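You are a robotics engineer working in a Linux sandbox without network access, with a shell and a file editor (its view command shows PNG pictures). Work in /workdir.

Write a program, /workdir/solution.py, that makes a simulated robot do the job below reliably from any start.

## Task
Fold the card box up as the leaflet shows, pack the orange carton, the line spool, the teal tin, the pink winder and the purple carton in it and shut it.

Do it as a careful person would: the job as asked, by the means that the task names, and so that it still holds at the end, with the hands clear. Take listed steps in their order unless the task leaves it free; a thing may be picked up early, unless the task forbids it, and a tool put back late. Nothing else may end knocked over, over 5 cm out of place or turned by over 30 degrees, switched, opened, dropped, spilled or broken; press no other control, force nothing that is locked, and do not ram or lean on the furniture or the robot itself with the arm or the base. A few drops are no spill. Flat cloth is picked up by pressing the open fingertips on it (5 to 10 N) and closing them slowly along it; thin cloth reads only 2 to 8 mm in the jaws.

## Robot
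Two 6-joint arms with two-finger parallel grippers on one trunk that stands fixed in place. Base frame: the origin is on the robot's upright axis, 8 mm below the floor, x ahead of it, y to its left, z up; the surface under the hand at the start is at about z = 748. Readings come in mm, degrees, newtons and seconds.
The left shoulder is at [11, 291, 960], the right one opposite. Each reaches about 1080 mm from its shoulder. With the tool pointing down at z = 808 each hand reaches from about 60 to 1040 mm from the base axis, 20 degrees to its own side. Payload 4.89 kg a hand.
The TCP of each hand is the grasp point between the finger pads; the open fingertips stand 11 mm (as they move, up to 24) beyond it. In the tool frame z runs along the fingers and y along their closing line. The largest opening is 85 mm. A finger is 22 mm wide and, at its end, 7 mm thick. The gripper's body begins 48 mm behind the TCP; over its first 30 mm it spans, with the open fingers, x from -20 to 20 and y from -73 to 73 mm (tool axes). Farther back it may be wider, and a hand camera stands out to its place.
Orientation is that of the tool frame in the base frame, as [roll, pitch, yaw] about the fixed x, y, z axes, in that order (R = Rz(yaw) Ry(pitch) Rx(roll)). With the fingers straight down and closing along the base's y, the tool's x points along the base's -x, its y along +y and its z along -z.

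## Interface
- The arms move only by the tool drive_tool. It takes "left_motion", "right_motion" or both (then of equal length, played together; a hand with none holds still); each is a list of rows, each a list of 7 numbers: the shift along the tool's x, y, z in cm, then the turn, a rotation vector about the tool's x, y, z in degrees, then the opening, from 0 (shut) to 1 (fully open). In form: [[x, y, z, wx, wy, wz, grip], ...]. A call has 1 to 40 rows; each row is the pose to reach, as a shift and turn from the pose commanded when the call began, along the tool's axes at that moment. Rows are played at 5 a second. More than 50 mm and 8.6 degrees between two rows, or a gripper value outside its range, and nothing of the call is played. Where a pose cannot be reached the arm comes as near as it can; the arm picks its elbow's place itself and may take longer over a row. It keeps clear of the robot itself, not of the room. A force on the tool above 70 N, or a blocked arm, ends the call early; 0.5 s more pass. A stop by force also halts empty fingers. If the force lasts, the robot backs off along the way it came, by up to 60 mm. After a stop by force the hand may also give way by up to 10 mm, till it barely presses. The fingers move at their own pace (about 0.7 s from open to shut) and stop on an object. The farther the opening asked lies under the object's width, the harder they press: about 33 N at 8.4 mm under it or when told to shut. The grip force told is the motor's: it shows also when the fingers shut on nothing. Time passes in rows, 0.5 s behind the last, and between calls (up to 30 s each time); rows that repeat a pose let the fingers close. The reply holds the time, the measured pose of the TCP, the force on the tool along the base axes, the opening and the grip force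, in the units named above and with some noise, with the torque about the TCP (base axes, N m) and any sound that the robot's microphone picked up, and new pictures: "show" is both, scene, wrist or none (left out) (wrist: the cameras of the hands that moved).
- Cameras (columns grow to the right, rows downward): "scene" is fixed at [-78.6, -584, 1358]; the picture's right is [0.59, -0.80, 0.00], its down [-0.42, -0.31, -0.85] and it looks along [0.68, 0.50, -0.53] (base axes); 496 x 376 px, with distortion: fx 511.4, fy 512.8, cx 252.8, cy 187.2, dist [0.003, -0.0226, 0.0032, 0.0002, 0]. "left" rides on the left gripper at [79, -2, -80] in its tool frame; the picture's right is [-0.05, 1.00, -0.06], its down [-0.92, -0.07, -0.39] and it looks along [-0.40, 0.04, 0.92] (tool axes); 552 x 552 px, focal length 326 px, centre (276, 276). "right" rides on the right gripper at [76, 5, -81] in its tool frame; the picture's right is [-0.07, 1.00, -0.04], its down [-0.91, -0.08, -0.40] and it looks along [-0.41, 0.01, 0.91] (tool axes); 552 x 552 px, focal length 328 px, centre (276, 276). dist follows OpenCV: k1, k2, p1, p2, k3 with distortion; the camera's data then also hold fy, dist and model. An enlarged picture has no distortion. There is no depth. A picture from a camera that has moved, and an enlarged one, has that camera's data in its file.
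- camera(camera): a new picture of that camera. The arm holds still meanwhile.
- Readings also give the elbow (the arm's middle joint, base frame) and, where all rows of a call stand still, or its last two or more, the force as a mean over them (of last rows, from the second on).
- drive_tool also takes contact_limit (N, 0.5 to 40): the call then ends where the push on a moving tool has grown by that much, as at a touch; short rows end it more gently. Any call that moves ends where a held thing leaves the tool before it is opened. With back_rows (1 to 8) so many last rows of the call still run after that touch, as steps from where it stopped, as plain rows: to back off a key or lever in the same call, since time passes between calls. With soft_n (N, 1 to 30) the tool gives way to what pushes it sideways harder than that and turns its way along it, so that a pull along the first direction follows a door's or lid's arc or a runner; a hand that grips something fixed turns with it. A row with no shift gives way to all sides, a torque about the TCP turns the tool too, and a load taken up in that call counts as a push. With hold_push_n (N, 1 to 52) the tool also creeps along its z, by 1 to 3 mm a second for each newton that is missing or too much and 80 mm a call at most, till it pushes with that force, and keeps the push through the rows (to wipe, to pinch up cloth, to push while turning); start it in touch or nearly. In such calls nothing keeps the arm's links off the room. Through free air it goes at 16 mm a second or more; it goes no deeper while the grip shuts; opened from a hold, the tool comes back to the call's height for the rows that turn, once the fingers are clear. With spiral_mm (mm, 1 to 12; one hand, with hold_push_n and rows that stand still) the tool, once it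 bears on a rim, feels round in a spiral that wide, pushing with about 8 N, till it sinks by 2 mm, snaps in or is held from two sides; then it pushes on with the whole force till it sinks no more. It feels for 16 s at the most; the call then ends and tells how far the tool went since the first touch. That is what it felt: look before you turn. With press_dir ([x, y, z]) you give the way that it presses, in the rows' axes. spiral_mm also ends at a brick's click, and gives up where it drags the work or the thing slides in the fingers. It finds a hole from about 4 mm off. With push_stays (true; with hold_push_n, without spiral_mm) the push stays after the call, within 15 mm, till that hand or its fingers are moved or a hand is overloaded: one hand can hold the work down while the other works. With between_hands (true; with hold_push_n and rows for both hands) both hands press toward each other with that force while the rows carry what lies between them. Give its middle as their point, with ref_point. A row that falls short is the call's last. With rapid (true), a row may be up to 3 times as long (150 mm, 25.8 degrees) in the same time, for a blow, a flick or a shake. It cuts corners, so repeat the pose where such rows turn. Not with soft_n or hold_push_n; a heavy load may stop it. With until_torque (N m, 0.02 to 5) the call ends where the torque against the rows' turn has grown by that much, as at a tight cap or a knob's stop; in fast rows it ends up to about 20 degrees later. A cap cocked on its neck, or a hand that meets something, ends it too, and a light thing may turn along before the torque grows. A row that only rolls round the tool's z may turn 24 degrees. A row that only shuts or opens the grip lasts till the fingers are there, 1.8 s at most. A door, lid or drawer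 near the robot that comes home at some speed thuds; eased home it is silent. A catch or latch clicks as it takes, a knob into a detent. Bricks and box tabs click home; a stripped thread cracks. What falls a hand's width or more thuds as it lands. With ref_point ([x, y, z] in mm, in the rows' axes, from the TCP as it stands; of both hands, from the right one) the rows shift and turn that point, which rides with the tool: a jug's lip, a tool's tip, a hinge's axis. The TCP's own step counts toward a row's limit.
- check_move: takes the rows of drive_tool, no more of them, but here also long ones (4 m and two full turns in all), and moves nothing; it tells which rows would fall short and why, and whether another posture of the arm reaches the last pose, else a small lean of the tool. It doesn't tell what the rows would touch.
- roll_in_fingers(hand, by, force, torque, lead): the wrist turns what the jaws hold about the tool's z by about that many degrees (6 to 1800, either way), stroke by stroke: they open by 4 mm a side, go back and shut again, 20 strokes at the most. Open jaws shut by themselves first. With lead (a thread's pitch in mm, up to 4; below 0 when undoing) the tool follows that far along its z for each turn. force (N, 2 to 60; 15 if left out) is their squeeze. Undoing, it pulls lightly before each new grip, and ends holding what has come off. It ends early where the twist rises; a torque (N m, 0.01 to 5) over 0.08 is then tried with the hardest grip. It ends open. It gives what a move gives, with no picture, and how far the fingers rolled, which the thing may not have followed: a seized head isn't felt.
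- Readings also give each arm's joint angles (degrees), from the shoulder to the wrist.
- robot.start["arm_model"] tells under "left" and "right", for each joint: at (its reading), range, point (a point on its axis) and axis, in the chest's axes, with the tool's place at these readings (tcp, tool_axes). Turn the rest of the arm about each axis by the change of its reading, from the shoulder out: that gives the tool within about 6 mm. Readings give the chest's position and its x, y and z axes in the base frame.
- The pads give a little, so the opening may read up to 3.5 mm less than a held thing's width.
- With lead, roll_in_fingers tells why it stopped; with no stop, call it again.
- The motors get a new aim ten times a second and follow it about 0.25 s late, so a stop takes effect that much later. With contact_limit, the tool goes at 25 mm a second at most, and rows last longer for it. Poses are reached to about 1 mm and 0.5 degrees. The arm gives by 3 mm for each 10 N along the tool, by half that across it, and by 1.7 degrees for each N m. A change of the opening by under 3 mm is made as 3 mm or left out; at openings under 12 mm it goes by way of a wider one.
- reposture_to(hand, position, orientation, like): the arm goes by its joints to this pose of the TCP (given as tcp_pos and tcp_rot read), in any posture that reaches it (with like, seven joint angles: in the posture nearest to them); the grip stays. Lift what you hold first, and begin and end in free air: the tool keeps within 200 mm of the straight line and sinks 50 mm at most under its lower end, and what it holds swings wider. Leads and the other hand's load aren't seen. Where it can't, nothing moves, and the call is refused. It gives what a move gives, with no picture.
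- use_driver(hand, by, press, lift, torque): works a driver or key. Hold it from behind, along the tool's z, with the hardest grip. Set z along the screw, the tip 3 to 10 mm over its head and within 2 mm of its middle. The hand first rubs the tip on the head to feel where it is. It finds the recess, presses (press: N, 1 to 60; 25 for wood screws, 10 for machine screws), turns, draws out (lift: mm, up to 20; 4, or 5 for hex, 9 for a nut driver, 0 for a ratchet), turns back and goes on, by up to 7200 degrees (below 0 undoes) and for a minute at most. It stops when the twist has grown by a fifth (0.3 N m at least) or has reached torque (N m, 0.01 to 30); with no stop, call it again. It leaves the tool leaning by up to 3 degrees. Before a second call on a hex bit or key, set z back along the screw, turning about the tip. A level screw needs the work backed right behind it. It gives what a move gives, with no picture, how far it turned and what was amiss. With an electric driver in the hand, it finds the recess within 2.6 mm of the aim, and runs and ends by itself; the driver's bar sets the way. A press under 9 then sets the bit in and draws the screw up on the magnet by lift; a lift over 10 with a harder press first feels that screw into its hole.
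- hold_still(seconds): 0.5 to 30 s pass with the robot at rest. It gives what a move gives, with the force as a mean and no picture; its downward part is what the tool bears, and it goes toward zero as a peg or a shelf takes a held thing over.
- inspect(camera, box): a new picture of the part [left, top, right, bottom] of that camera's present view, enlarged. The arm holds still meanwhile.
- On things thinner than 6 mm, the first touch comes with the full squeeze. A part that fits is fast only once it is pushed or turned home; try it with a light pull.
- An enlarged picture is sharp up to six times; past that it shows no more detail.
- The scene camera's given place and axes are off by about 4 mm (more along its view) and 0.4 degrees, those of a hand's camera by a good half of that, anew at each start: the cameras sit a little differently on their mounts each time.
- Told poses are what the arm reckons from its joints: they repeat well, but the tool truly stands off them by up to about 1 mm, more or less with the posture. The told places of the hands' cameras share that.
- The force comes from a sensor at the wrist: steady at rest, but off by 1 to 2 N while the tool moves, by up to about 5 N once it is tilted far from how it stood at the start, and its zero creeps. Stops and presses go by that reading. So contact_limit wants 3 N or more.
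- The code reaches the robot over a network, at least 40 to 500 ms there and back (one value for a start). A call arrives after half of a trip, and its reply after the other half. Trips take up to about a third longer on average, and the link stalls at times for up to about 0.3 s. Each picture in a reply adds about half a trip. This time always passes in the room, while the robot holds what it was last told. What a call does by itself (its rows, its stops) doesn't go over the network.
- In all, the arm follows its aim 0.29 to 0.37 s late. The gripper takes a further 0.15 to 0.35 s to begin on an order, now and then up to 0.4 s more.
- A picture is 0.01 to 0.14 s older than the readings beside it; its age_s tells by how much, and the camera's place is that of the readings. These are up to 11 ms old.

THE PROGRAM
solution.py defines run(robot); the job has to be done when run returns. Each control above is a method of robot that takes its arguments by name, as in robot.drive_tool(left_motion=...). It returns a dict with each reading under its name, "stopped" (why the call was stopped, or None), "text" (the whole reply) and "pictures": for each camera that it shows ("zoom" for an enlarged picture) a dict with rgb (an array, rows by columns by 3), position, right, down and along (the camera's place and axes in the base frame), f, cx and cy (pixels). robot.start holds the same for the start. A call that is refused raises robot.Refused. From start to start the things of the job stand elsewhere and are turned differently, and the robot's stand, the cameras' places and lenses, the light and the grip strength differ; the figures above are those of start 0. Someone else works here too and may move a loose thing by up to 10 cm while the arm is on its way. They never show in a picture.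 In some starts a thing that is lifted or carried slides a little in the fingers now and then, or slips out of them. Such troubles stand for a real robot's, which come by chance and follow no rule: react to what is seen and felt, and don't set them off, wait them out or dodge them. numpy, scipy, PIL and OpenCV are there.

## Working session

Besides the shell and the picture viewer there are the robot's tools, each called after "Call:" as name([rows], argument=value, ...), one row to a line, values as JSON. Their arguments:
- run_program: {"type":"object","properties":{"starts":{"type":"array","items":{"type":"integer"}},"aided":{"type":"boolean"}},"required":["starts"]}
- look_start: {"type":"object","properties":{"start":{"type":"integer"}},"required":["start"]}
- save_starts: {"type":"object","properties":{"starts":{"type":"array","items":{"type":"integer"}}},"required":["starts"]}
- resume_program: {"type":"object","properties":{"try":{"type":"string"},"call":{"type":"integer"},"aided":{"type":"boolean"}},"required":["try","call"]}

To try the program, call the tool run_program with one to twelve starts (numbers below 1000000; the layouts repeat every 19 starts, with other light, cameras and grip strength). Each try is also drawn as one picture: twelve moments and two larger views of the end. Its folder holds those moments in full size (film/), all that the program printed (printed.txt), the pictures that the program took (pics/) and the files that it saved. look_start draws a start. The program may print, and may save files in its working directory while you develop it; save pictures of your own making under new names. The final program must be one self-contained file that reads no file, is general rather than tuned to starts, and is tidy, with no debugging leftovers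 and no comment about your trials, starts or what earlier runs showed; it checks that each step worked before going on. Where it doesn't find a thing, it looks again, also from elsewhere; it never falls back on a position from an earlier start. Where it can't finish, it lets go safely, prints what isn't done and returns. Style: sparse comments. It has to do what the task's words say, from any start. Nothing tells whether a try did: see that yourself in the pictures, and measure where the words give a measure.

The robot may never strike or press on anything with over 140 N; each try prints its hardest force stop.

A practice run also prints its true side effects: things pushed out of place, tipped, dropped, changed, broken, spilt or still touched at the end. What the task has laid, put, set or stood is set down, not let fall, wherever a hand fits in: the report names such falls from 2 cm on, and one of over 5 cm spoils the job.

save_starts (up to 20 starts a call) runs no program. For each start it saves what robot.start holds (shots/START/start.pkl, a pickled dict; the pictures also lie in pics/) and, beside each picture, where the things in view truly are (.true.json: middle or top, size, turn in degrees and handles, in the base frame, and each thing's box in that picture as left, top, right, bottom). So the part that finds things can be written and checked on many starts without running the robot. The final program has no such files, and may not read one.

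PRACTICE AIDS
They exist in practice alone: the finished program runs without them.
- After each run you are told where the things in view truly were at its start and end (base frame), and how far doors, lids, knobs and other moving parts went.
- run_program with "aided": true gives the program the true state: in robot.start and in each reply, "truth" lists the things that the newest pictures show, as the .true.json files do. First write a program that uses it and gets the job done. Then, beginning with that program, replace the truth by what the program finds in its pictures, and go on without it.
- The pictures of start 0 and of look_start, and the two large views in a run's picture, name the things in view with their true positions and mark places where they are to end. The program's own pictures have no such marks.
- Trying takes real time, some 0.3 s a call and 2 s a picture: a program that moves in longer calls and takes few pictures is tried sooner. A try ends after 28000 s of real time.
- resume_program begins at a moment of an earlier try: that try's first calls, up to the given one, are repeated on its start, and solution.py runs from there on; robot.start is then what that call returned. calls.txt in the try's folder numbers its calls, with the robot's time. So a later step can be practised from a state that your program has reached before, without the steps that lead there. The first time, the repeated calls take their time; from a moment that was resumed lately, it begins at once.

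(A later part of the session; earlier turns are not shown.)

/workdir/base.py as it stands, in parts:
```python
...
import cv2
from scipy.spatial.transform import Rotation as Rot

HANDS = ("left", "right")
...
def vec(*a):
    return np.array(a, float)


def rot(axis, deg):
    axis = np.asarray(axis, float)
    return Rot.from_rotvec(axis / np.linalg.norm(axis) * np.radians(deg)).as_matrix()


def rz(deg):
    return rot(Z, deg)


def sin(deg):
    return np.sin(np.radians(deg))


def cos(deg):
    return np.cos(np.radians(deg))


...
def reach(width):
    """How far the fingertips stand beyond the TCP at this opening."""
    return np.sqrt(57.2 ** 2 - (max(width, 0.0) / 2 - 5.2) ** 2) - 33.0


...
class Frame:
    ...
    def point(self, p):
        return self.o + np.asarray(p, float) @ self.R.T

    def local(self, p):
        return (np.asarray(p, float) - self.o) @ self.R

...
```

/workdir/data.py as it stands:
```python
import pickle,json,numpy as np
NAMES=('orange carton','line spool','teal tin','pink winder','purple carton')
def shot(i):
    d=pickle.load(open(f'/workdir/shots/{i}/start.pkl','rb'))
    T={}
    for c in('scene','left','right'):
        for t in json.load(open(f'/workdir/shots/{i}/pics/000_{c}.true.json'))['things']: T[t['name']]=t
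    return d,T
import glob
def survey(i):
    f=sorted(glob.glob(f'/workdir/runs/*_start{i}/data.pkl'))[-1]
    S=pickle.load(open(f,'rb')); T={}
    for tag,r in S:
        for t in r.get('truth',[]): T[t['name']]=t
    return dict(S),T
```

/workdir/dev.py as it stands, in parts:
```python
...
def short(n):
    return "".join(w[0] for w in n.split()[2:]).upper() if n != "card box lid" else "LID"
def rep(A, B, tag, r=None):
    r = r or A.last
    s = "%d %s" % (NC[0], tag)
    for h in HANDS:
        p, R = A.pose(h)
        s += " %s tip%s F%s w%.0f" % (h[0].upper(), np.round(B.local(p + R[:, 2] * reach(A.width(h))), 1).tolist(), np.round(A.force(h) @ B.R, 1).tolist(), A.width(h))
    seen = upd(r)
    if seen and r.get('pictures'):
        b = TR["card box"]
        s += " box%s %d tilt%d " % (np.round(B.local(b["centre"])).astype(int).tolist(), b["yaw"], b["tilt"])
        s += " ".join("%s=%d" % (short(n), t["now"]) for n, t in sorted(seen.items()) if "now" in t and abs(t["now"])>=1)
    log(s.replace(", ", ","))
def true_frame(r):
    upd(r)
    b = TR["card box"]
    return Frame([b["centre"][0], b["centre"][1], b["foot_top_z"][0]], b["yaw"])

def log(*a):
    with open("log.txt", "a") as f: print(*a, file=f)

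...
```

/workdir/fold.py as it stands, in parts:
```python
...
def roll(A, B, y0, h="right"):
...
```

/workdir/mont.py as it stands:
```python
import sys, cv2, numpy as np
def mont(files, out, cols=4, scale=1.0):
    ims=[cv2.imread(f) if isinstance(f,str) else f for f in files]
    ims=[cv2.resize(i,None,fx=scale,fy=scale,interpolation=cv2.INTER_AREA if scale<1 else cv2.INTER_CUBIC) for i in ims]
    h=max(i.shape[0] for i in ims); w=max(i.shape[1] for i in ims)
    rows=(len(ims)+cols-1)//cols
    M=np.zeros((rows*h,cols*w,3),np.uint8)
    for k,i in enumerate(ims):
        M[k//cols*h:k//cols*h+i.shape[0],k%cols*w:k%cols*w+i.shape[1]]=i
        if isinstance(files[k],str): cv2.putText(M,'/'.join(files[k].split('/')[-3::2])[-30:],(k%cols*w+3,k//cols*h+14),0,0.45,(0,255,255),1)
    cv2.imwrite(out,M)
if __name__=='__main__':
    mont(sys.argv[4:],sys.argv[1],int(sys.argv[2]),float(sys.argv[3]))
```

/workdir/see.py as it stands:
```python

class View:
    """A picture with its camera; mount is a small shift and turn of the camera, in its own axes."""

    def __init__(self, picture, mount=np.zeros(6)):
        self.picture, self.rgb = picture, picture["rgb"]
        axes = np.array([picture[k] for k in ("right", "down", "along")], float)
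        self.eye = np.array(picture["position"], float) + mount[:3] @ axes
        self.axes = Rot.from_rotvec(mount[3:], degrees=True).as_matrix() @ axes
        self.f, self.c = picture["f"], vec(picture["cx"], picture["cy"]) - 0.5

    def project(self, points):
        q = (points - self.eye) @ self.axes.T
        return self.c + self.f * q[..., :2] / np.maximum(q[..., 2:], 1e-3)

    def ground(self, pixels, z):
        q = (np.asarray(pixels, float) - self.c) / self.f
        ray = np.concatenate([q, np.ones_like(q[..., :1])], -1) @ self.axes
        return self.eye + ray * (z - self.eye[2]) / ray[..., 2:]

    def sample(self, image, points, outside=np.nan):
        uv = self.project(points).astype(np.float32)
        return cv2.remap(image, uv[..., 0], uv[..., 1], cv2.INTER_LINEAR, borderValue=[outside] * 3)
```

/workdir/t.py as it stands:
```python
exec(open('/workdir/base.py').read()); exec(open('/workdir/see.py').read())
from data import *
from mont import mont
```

View /workdir/v/a.png

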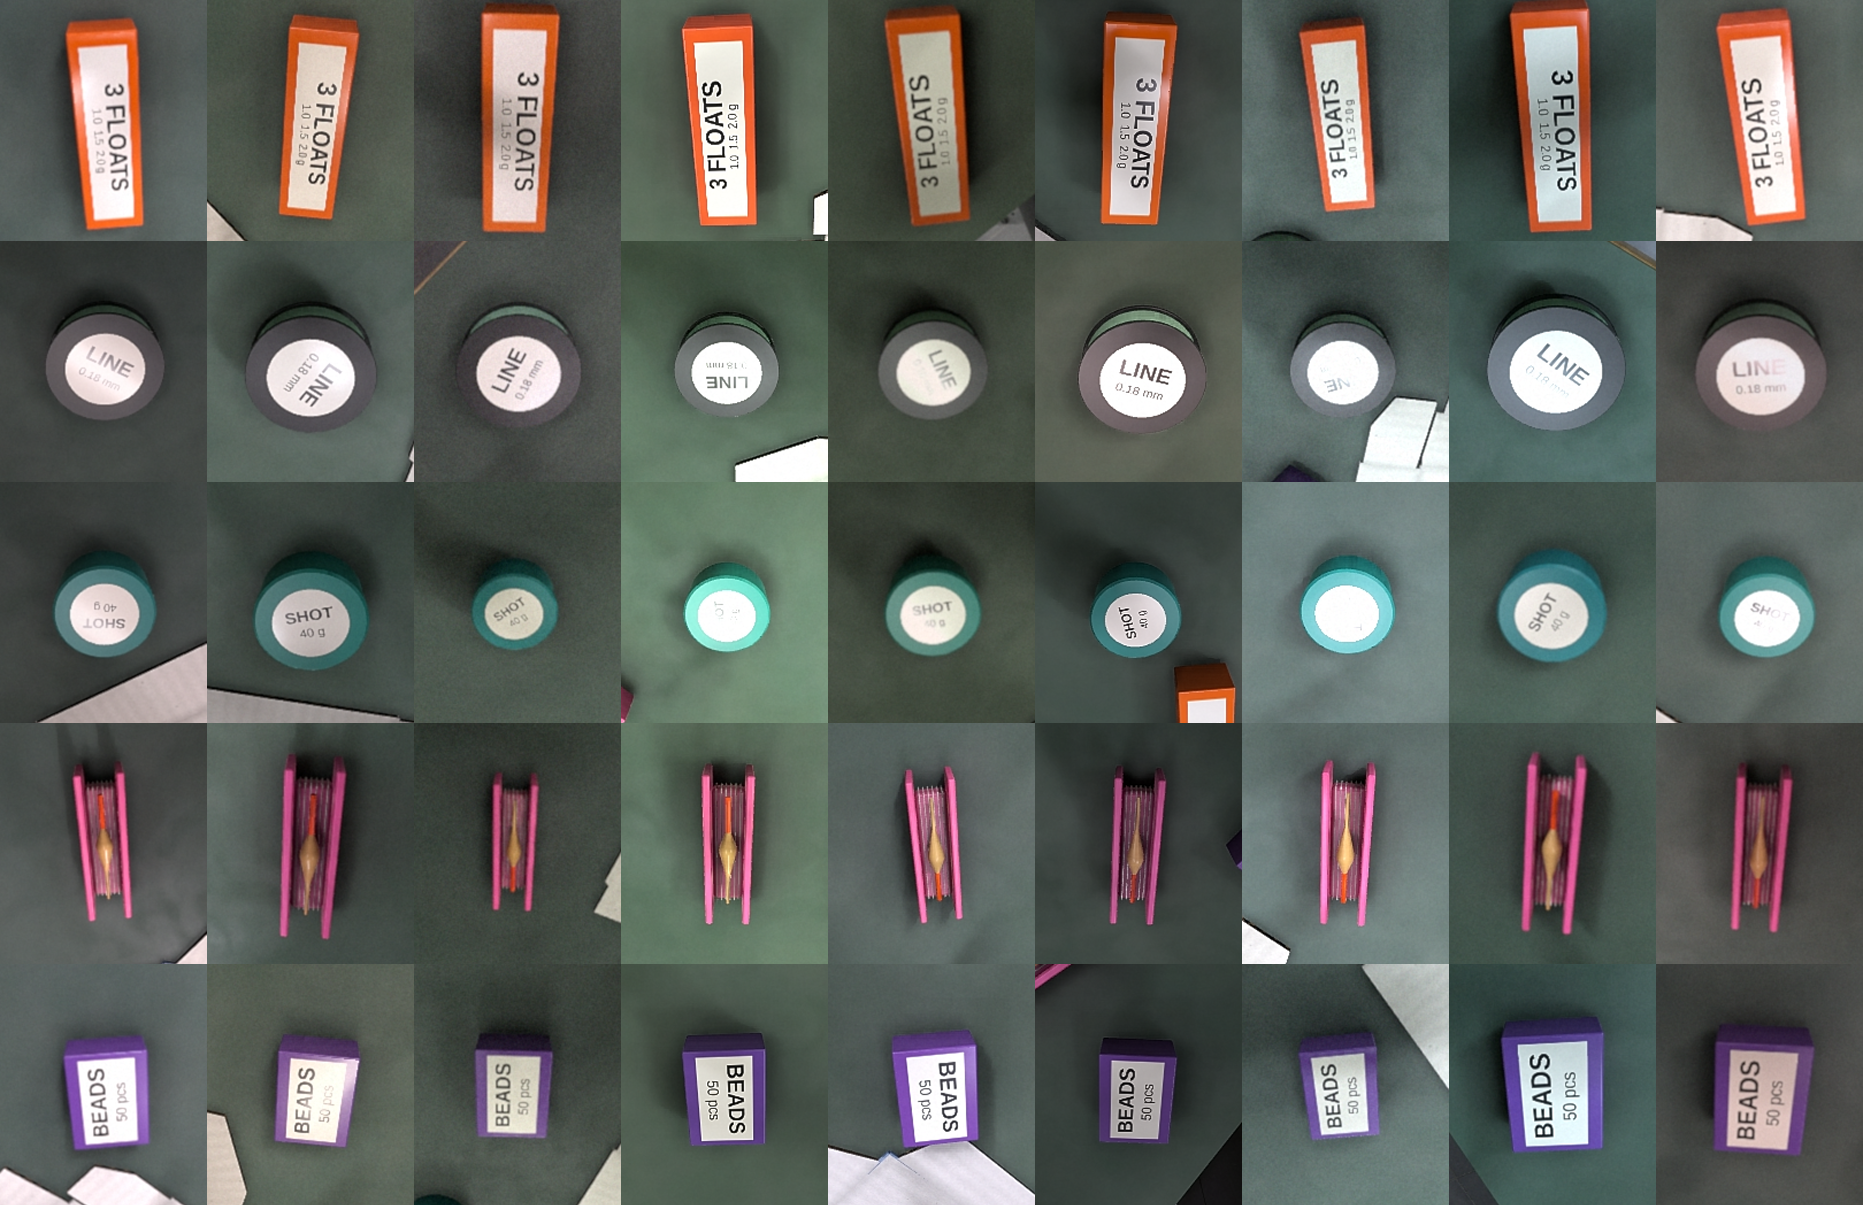

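```bash
cd /workdir && python3 - <<'E'
from t import *
ims=[]
for i in range(12):
    S,T=survey(i); b=T['card box']; B=Frame([*b['centre'][:2],b['foot_top_z'][0]],b['yaw']); c=B.point([0,46,0])
    gx,gy=np.mgrid[400:-400:-5,600:-600:-5]
    P=np.dstack([gx,gy,0*gx])+c
    for h in HANDS:
        v=View(S['survey']['pictures'][h])
        im=cv2.GaussianBlur(v.rgb.astype(np.float32),(0,0),2)
        t=v.sample(im,P); L=np.log(t+4); g=L[...,1]-(L[...,0]+L[...,2])/2
        ring=(np.hypot(gx,gy)<230)&(t.min(2)<np.nanpercentile(t.min(2)[np.hypot(gx,gy)<230],35))
        g0=np.nanmedian(g[ring]); gw=np.nanmedian(g[np.hypot(gx,gy)<60])
        m=cv2.applyColorMap(np.uint8(np.clip(np.nan_to_num(g-g0,nan=-1)*600+170,0,255)),cv2.COLORMAP_JET)
        cv2.circle(m,(120,80),41,(255,255,255)); cv2.putText(m,'%d %.2f %.2f'%(i,g0,gw),(2,12),0,.4,(255,255,255))
        ims.append(m)
mont(ims,'v/a.png',6,1.3)
E
```

```text
(no output)
```

View /workdir/v/a.png

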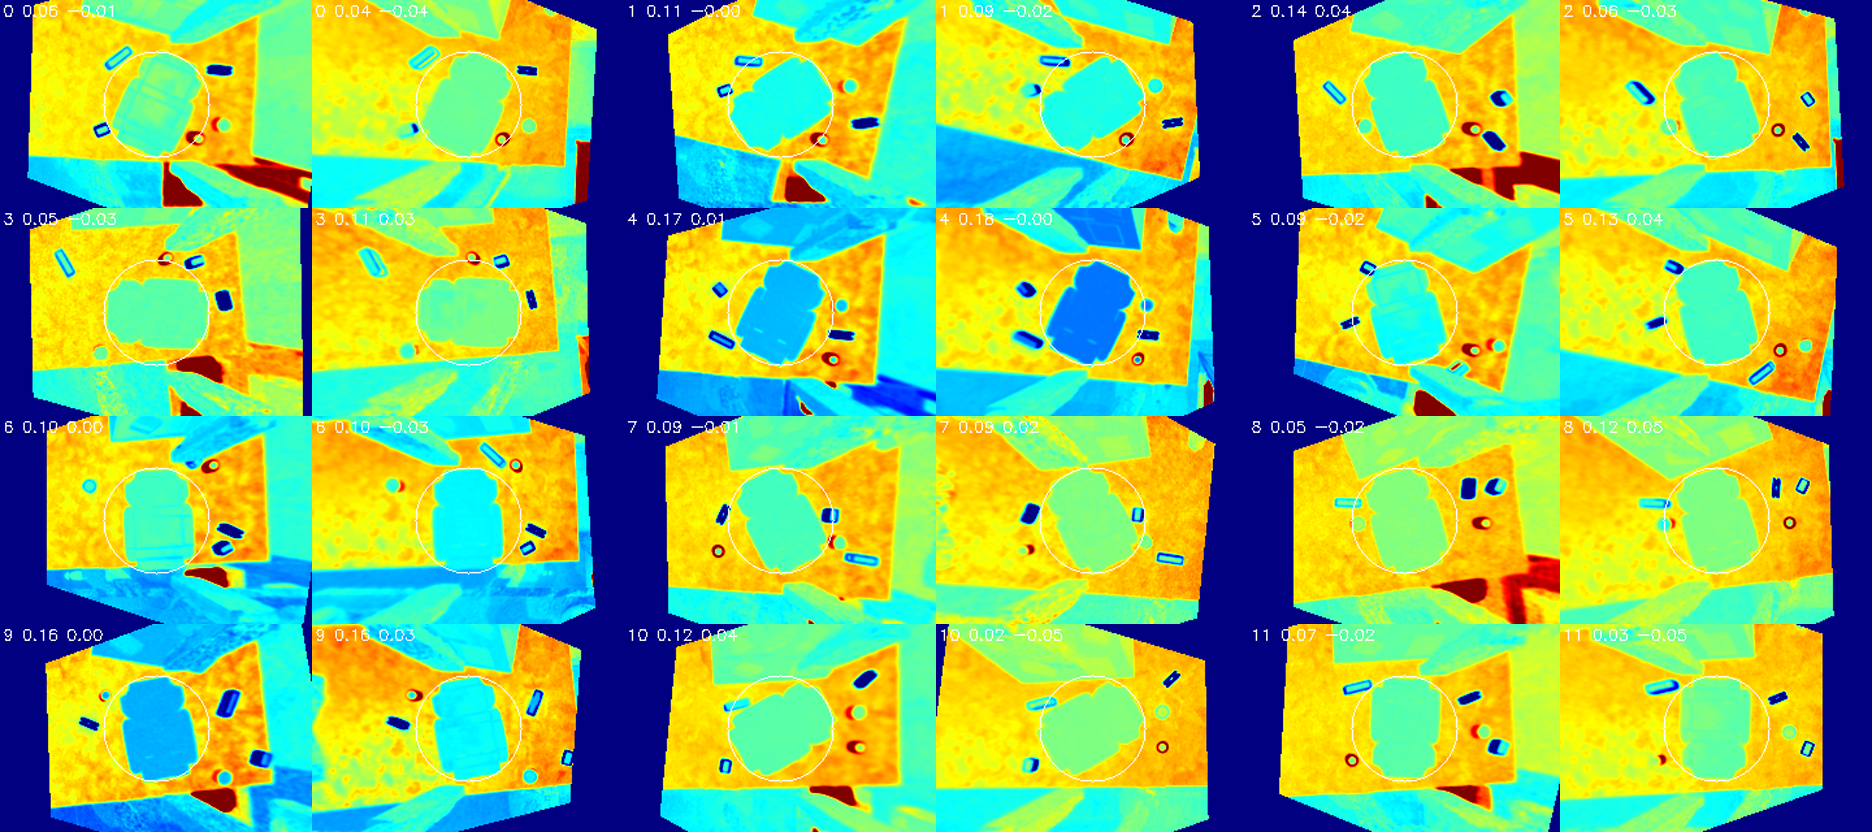

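```bash
cd /workdir && for r in 015 016 017 018 024 025 026 027 028 030 031; do echo $r $(ls runs/${r}_start5/pics/*.png | xargs -n1 basename | sed 's/.png//; s/_left/L/; s/_right/R/; s/_scene/S/' | tr '\n' ' '); done; python3 mont.py v/a.png 4 0.8 $(ls runs/026_start5/pics/*right.png | head -1) $(ls runs/025_start5/pics/*left.png | tail -1) $(ls runs/027_start5/pics/*left.png | tail -1)  $(ls runs/030_start5/pics/*left.png | head -2|tail -1) $(ls runs/030_start5/pics/*left.png | head -3|tail -1) $(ls runs/031_start5/pics/*left.png | tail -1) $(ls runs/031_start5/pics/*right.png | tail -1) $(ls runs/018_start5/pics/*right.png | head -1)
```

```text
015 061R 065S 066S 068R 069R 071R 072R 073R 074R 074S 075R 075S 076R 076S 077R 077S 078R 078S 079R 079S
016 000L 000R 000S 011S 023S 048S 059S 061R 062R 064R 065R 066R 066S 067R 067S 068R 068S 069R 069S 070R 070S 071R 071S
017 000L 000R 000S 011S 014S 016S 027S 030S 032S 042S 044S 046S 060S 062S 064S 071S 074R
018 071S 082S 084R 085R 087R 093R 094R 095R 096R 097R 098R 100R 101R 102R 103R 104R 106R
024 090R 091R 092R 096L 097L 099L 100L 101L 102L 103L 104L 106L 107L 108L 109L 111L
025 112L 116R 117R 124R 125R 127R 129R 130R 134S 140L 143L
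026 117R 126R 133R 134R 135R 136R 139R 145R 148R 155R 157R 168L 171L 172S
027 173S 178L 183L 186R 187R 188R 190R 192R 193L 194R 195L 196L 197L 198L 199R 202R 204R 205R 207L 212L 213S
028 185L 188R 189R 191R 192R 194R 195L 196R 197L 198L 199L 201L 202R 204R 206R 207R 209L 214L 215S
030 174S 176L 177L 191R 192R 193R 194R 197R 198L 200L 201L 202L 203L 205R 206L 207R 208R 211R 212R 215L 216S
031 199L 201L 202L 203L 204L 206R 207L 208R 209R 212R 213R 216L 217S
```

View /workdir/v/a.png

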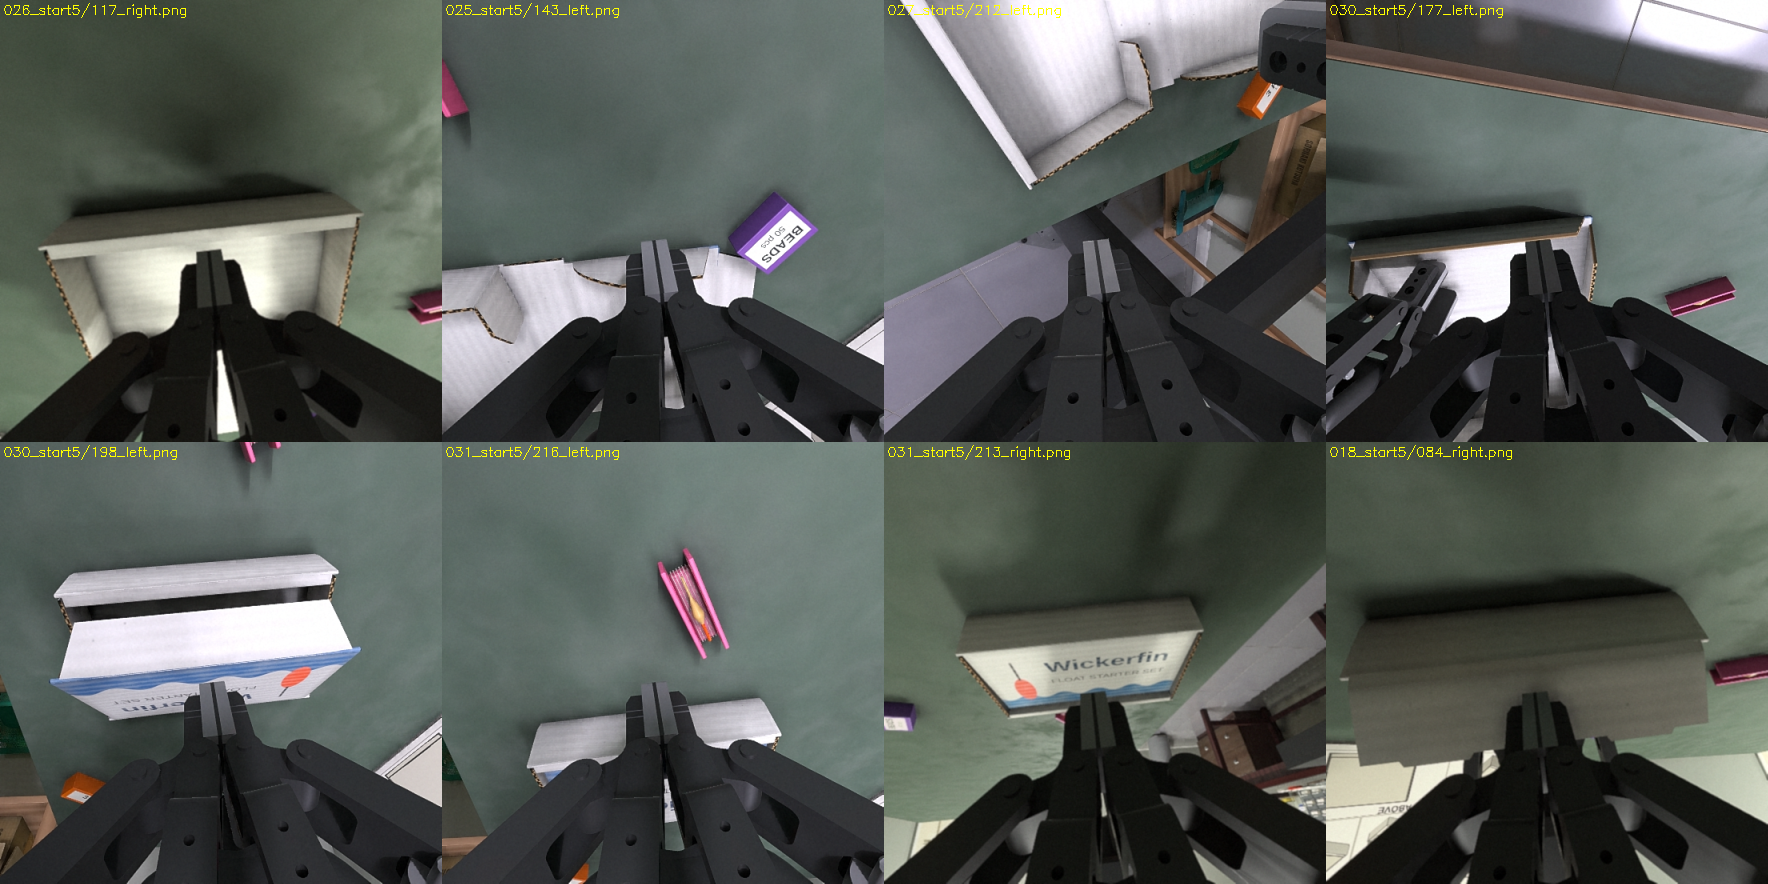

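```bash
cd /workdir && mkdir -p old && cp base.py dev.py fold.py close.py old_roll.py old_lid.py old/ && cp runs/031_start5/solution.py old/last_close.py && cp main.py old/collect.py && cat > see.py <<'E'


class View:
    """A hand camera's picture. The mount is a small shift and turn of the camera in its own axes."""

    def __init__(self, picture, pose, mount=np.zeros(6), offset=np.zeros(3)):
        self.rgb, self.pose = picture["rgb"], pose
        self.grey = self.rgb.min(2).astype(np.float32)
        self.told = vec(*picture["position"]) - offset, np.array([picture[k] for k in ("right", "down", "along")])
        self.f, self.c = picture["f"], vec(picture["cx"], picture["cy"]) - 0.5
        self.seat(mount)

    def seat(self, mount):
        eye, axes = self.told
        self.eye = eye + mount[:3] @ axes
        self.axes = Rot.from_rotvec(mount[3:], degrees=True).as_matrix() @ axes

    def project(self, points):
        q = (points - self.eye) @ self.axes.T
        return self.c + self.f * q[..., :2] / np.maximum(q[..., 2:], 1.0)

    def ground(self, pixels, z):
        q = (np.asarray(pixels, float) - self.c) / self.f
        ray = np.concatenate([q, np.ones_like(q[..., :1])], -1) @ self.axes
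        return self.eye + ray * (z - self.eye[2]) / np.minimum(ray[..., 2:], -0.05)

    def sees(self, points):
        """Which points are in the picture and not behind the open fingers."""
        p, R = self.pose
        eye, ray = (self.eye - p) @ R, (points - self.eye) @ R
        cross = eye + ray * (13 - eye[0]) / np.minimum(ray[..., :1], -1e-3)
        hidden = (cross[..., 2] < 17) & ((abs(cross[..., 1]) > 27) | (cross[..., 2] < -35))
        uv = self.project(points)
        return ~hidden & (uv > 4).all(-1) & (uv < vec(*self.grey.shape[::-1]) - 5).all(-1)

    def sample(self, image, points):
        return pick(image, self.project(points))


def pick(image, uv):
    uv = uv.astype(np.float32)
    return cv2.remap(image, uv[..., 0], uv[..., 1], cv2.INTER_LINEAR, borderMode=cv2.BORDER_REPLICATE)


def grid(centre, half_x, half_y, cell):
    gx, gy = np.mgrid[-half_x:half_x + 1:cell, -half_y:half_y + 1:cell]
    return centre + np.dstack([gx, gy, 0 * gx])


def blank_panels():
    """Each panel of the flat blank: parent, a point on its crease, the bearing away from that, outline.

    The origin is on the table under the floor's middle, with y toward the lid.
    """
    def both(*half):
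        return list(half) + [(-x, y) for x, y in reversed(half)]

    panels = {
        "floor": ("table", (0, 59), -90, both((91.5, -59), (91.5, 59))),
        "front": ("floor", (0, -59), -90, both((93, -97.2), (93, -59))),
        "top": ("front", (0, -97.2), -90, both((93, -103.7), (93, -97.2))),
        "inner": ("top", (0, -103.7), -90, both((86, -140.5), (89, -103.7))),
        "back": ("table", (0, 59), 90, both((91, 59), (91, 97))),
        "lid": ("back", (0, 97), 90, both((87, 97), (87, 205.3))),
        "flap": ("lid", (0, 205.3), 90, both((82, 205.3), (70, 234))),
    }
    for s in (1, -1):
        for name, parent, point, bearing, shape in (
                ("side", "floor", (91.5, 0), 0, [(91.5, -55.5), (129.5, -55.5), (129.5, 55.9), (91.5, 55.9)]),
                ("back ear", ("side", s), (0, 55.9), 90,
                 [(94.5, 55.9), (127.5, 55.9), (127.5, 80.5), (117.5, 100.5), (94.5, 100.5)]),
                ("front ear", ("side", s), (0, -55.5), -90,
                 [(94.5, -55.5), (127.5, -55.5), (127.5, -84.5), (117.5, -104.5), (94.5, -104.5)]),
                ("tab", "inner", (0, -140.5), -90, [(34, -140.5), (35, -143.5), (67, -143.5), (68, -140.5)]),
                ("wing", "lid", (87, 0), 0, [(87, 103), (105, 113), (117, 135), (117, 186), (87, 198)])):
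            panels[name, s] = (parent, (s * point[0], point[1]), 90 + s * (bearing - 90),
                               [(s * x, y) for x, y in shape])
    return panels


PANELS = blank_panels()
CARD = 3.0


def placements(frame, folds):
    """For each panel, the turn and shift that take the flat blank's points to the room."""
    placed = {"table": (frame.R, frame.o)}
    for name, (parent, point, bearing, _) in PANELS.items():
        R, o = placed[parent]
        if folds.get(name):
            Q, hinge = rot([sin(bearing), -cos(bearing), 0], folds[name]), vec(*point, CARD / 2)
            R, o = R @ Q, o + R @ (hinge - Q @ hinge)
        placed[name] = R, o
    return placed


def faces(view, frame, folds):
    """The corners of the face that each panel shows, on the blank and in the picture."""
    placed = placements(frame, folds)
    for name, (_, _, _, shape) in PANELS.items():
        R, o = placed[name]
        corners = np.c_[shape, np.full(len(shape), CARD * ((view.eye - o) @ R[:, 2] > CARD / 2))]
        yield name, corners, view.project(corners @ R.T + o)


def silhouette(view, frame, folds):
    mask = np.zeros(view.grey.shape, np.uint8)
    for _, _, uv in faces(view, frame, folds):
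        cv2.fillPoly(mask, [np.int32(np.round(uv * 16))], 1, shift=4)
    return cv2.morphologyEx(mask, cv2.MORPH_CLOSE, np.ones((7, 7), np.uint8))


def trace(view, frame, folds, span, only=PANELS):
    """Follow the box's expected outline: per panel its points, their normals and the edges seen near them."""
    mask, placed = silhouette(view, frame, folds), placements(frame, folds)
    steps = np.arange(-span - 2, span + 2.1, 0.25)
    found = {}
    for name, corners, uv in faces(view, frame, folds):
        if name not in only:
            continue
        points, normals = [], []
        for a, b, u, v in zip(corners, np.roll(corners, -1, 0), uv, np.roll(uv, -1, 0)):
            length = np.linalg.norm(b - a)
            n = vec(v[1] - u[1], u[0] - v[0]) / max(np.linalg.norm(v - u), 1e-6)
            for t in np.arange(3, length - 2, 3.0):
                points.append(a + (b - a) * t / length)
                normals.append(n * np.sign(n @ (u - uv.mean(0))))
        points, normals = np.array(points), np.array(normals)
        world = points @ placed[name][0].T + placed[name][1]
        at = view.project(world)
        beyond = pick(mask, at[:, None] + normals[:, None] * vec(2.5, 5)[:, None])
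        use = view.sees(world) & ~beyond.any(1)
        if use.any():
            points, normals, at = points[use], normals[use], at[use]
            level = pick(view.grey, at[:, None] + normals[:, None] * steps[:, None])
            drop = cv2.blur(level[:, :-8] - level[:, 8:], (5, 1))
            best, rows = drop.argmax(1), np.arange(len(at))
            clear = (drop[rows, best] > 0.16 * level[rows, best] + 4) & (abs(steps[best + 4]) <= span)
            found[name] = points, normals, at + normals * steps[best + 4, None], clear
    return found


def misfit(view, frame, folds, traced):
    placed = placements(frame, folds)
    return {name: np.where(clear, ((view.project(points @ placed[name][0].T + placed[name][1]) - edges)
                                   * normals).sum(1), 9.0)
            for name, (points, normals, edges, clear) in traced.items()}


def agreement(view, frame, folds, only=PANELS):
    """How many points of the outline lie on an edge in the picture, and how many should."""
    off = np.concatenate([[], *misfit(view, frame, folds, trace(view, frame, folds, 3, only)).values()])
    return np.exp(-(off / 1.8) ** 4).sum(), len(off)


def refine(views, frame, folds, only=PANELS, spans=(10, 5, 3), calibrate=False):
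    """Fit the box's place to its edges; with calibrate, also the mount of the camera."""
    def model(x):
        for view in views if calibrate else ():
            view.seat(x[3:])
        return Frame(frame.o + vec(x[0], x[1], 0), frame.yaw + x[2])

    def residuals(x):
        moved = model(x)
        prior = x[3:] / vec(1, 1, 1, 0.1, 0.1, 0.1) if calibrate else x * 1e-3
        off = np.concatenate([[]] + [r for v, t in zip(views, traced) for r in misfit(v, moved, folds, t).values()])
        return np.r_[off / np.sqrt(1 + (off * 3 / span) ** 2), prior]

    x = np.zeros(9 if calibrate else 3)
    for span in spans:
        traced = [trace(view, model(x), folds, span, only) for view in views]
        x = least_squares(residuals, x, max_nfev=12).x
    return model(x), x[3:]


def search(views, centre, folds, yaws):
    """The box's rough place, wherever it lies around a point on the table."""
    cell, half = 5, 240
    points = grid(centre, 300 + half, 300 + half, cell)
    window = grid(centre, half, half, cell)
    maps = []
    for view in views:
        level, seen = np.log(view.sample(view.grey, points) + 8), view.sees(points)
        maps.append(np.float32(seen * np.clip((level - np.median(level[seen]) - 0.4) * 5, -1, 1)))
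    best = -np.inf, None
    for yaw in yaws:
        frame = Frame(centre - rz(yaw) @ vec(0, 46, 0), yaw)
        score = 0
        for view, bright in zip(views, maps):
            shape = np.zeros(window.shape[:2], np.uint8)
            for _, _, uv in faces(view, frame, folds):
                corners = (view.ground(uv, centre[2]) - window[0, 0])[:, 1::-1] / cell
                cv2.fillPoly(shape, [np.int32(np.round(corners))], 1)
            ring = cv2.dilate(shape, np.ones((7, 7), np.uint8)) - shape
            score = score + cv2.matchTemplate(bright, np.float32(shape / shape.sum() - ring / ring.sum()), cv2.TM_CCORR)
        i, j = np.unravel_index(score.argmax(), score.shape)
        if score[i, j] > best[0]:
            best = score[i, j], Frame(frame.o + points[i, j] - window[0, 0], yaw)
    return best[1]
E
sed -i 's/^from scipy.spatial.transform import Rotation as Rot/from scipy.optimize import least_squares\nfrom scipy.spatial.transform import Rotation as Rot/' base.py
cat >> t.py <<'E'
import time
def view_of(r,h,**k):
    return View(r['pictures'][h],(vec(*r[h+'_tcp_pos']),Rot.from_euler('xyz',r[h+'_tcp_rot'],degrees=True).as_matrix()),**k)
def calib(i):
    S,T=survey(i); b=T['card box']; B=Frame([*b['centre'][:2],b['foot_top_z'][0]],b['yaw'])
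    vs=[view_of(S['survey'],h) for h in HANDS]
    t0=time.time(); F=search(vs,vec(620,0,742),{},range(0,360,6)); t1=time.time()
    out={}
    for h in HANDS:
        z=S['touch '+h][h+'_tcp_pos'][2]-reach(0)-3
        vs=[view_of(S[k],h) for k in('survey','fore','aft')]
        G,_=refine(vs[:1],Frame([*F.o[:2],z],F.yaw),{},spans=(10,5))
        G,m=refine(vs,G,{},calibrate=True)
        out[h]=G,m,vs
    return S,T,B,F,out,(t1-t0,time.time()-t1)
E
python3 - <<'E'
from t import *
np.set_printoptions(precision=1,suppress=True,linewidth=200)
acc=0;cnt=0
gx,gy=np.meshgrid(np.arange(-140,140,.25),np.arange(245,-155,-.25))
CAL={}
for i in range(12):
    S,T,B,F,out,tt=calib(i)
    print(i,B.local(F.o),(F.yaw-B.yaw+180)%360-180,np.array(tt),end=' ')
    CAL[i]={h:(o[0].o,o[0].yaw,o[1]) for h,o in out.items()}
    for h,(G,m,vs) in out.items():
        print('|',B.local(G.o),'%.1f'%((G.yaw-B.yaw+180)%360-180),m[:3],m[3:]*10,'%.2f'%np.divide(*agreement(vs[1],G,{})),end=' ')
        for v in vs[1:]:
            P=G.point(np.dstack([gx,gy,gx*0+3])); s=v.sees(P); g=v.sample(v.grey,P); acc=acc+s*g/np.median(g[800:1100,400:700]); cnt=cnt+s
    print()
pickle.dump(CAL,open('cal.pkl','wb'))
np.save('avg.npy',acc/cnt)
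E
cat > ov.py <<'E'
from t import *
a=np.load('avg.npy'); im=cv2.cvtColor(np.uint8(np.clip(a*220,0,255)),cv2.COLOR_GRAY2BGR)
for n,(_,_,_,s) in PANELS.items():
    s=np.array(s); cv2.polylines(im,[np.int32(np.round(np.c_[(s[:,0]+140)*4,(245-s[:,1])*4]))],True,(0,0,255),1)
cv2.imwrite('v/a.png',np.rot90(im[:,520:]).copy())
c=max(cv2.findContours(np.uint8((a+a[:,::-1][:,np.r_[0,0:1119]])/2>.66),cv2.RETR_EXTERNAL,cv2.CHAIN_APPROX_NONE)[0],key=len)
p=cv2.approxPolyDP(c,2.0,True)[:,0]; p=np.c_[p[:,0]/4-140,245-p[:,1]/4]; print([tuple(q) for q in p.tolist() if q[0]>0])
E
python3 ov.py
```

```text
0 [-0.   5.5 -6. ] 1.0 [0.2 0.8] | [-0.9  0.4 -0.3] 0.4 [-0.4 -2.8 -2.9] [-0.9  1.7 -0.2] 0.99 | [ 0.2  0.2 -1.5] 0.4 [0.4 0.1 5. ] [-0.1 -0.2  1.5] 0.99 
1 [-3.   4.5  2. ] -3.0 [0.1 0.8] | [ 0.   0.9 -0.5] 0.3 [-1.6 -2.5  0.3] [ 1.8 -1.6  0.2] 0.97 | [ 0.1  0.4 -0.1] 0.4 [ 0.5 -2.6 -0.1] [-0.1  0.2  0.5] 0.97 
2 [-4.5 -1.3 -2. ] -2.0 [0.1 0.8] | [ 0.5  1.  -0.2] -0.2 [-0.5  0.3  2. ] [-1.3 -0.5 -2. ] 0.99 | [ 0.8  0.  -0.5] -0.1 [ 0.6 -0.8  3.5] [-1.1  1.9  1.5] 0.98 
3 [ 3.  -0.8  1. ] 3.0 [0.1 0.7] | [-0.1  1.7 -0.7] 0.3 [ 0.1 -1.5  1.6] [-0.8 -1.4 -0.4] 0.98 | [ 0.6  0.1 -0.5] 0.3 [ 2.  -0.4 -2. ] [ 1.2 -0.2 -0.5] 0.99 
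4 [ 1.2  0.5 -4. ] 2.0 [0.1 0.8] | [-0.7  0.3  0.4] 0.3 [ 0.2 -1.8 -3.2] [ 0.2 -0.3  0.7] 1.00 | [0.  1.  0.5] 0.2 [-0.3 -1.1 -0.2] [-0.7  0.3 -1.4] 1.00 
5 [ 0.  -0.8 12. ] 3.0 [0.1 0.8] | [-0.4 -0.4 -0.3] 0.1 [-1.7 -0.4 -3.8] [ 0.4 -1.9 -0.6] 0.99 | [ 0.5  1.2 -0.2] 0.4 [-0.1 -0.3  5.9] [-0.9  0.8  0.5] 1.00 
6 [ 2.   3.2 -3. ] 3.0 [0.1 0.8] | [-0.4  0.3  0. ] 0.2 [-1.1 -3.5 -1.1] [-0.7  0.8  0.2] 0.99 | [0.3 0.4 0. ] -0.1 [ 1.5 -1.8  0.2] [-1.1 -2.6 -1.4] 0.95 
7 [-0.3  6.   6. ] 3.0 [0.1 0.8] | [-0.   1.7  1.5] -0.3 [-0.7 -1.2 -0.3] [ 3.2 -1.  -0.8] 0.99 | [ 1.   0.4 -0.5] -0.2 [ 2.4 -0.4 -0.4] [-2.7  0.4 -0.3] 1.00 
8 [ 1.9 -1.3 -8. ] 2.0 [0.1 0.8] | [-0.   0.9 -0.6] 0.2 [-0.3 -1.5  1.8] [-1.  -0.9  1.8] 0.99 | [ 0.9  0.4 -0.7] 0.2 [-0.3 -0.6  4. ] [ 1.5  0.7 -0.5] 0.99 
9 [ 1.3 -1.3  2. ] 1.0 [0.1 0.8] | [-0.4  0.7 -0.7] -0.3 [ 0.7 -0.3  5.1] [-1.1 -0.9  1.4] 0.99 | [ 0.6  1.2 -0.2] -0.2 [-0.7 -0.2 -0.9] [ 2.1 -0.8 -0.3] 0.98 
10 [-1.7  1.1  0. ] 1.0 [0.1 0.8] | [-1.   0.7 -0.2] 0.5 [ 0.9 -2.4  0.7] [-1.6  0.9  0.6] 1.00 | [ 1.   1.5 -1. ] 0.2 [ 2.4 -0.2  4.4] [-2.2 -1.5 -0.5] 0.99 
11 [ 4.1 -1.9  6. ] 2.0 [0.1 0.8] | [-0.   0.2 -0.1] -0.0 [-1.9 -1.9 -2.3] [ 2.2  0.8 -0.4] 0.96 | [-0.8  0.8 -0.2] 0.1 [ 0.3 -1.   3.6] [-2.5 -1.6  0.9] 0.96 
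[(32.0, -140.25), (35.0, -143.25), (65.5, -143.25), (68.5, -140.25), (85.0, -140.25), (86.0, -138.25), (88.5, -99.0), (89.75, -98.0), (92.5, -97.75), (93.0, -94.5), (93.0, -65.75), (91.5, -60.75), (92.0, -57.25), (94.0, -56.75), (94.5, -57.5), (95.0, -105.0), (117.5, -104.75), (127.5, -84.25), (127.25, -57.5), (129.0, -56.25), (129.25, 54.5), (127.25, 56.75), (127.5, 80.0), (117.0, 100.5), (94.75, 100.25), (94.5, 56.5), (93.0, 55.5), (91.75, 56.5), (91.25, 58.5), (91.25, 96.5), (90.5, 97.25), (88.25, 97.25), (87.25, 98.25), (87.25, 101.75), (88.0, 102.75), (94.5, 104.75), (98.25, 107.25), (104.0, 113.25), (110.75, 123.25), (116.5, 134.5), (116.75, 185.75), (88.25, 197.25), (87.25, 198.25), (87.0, 203.5), (82.0, 204.75), (71.5, 231.5), (69.75, 234.0)]
```

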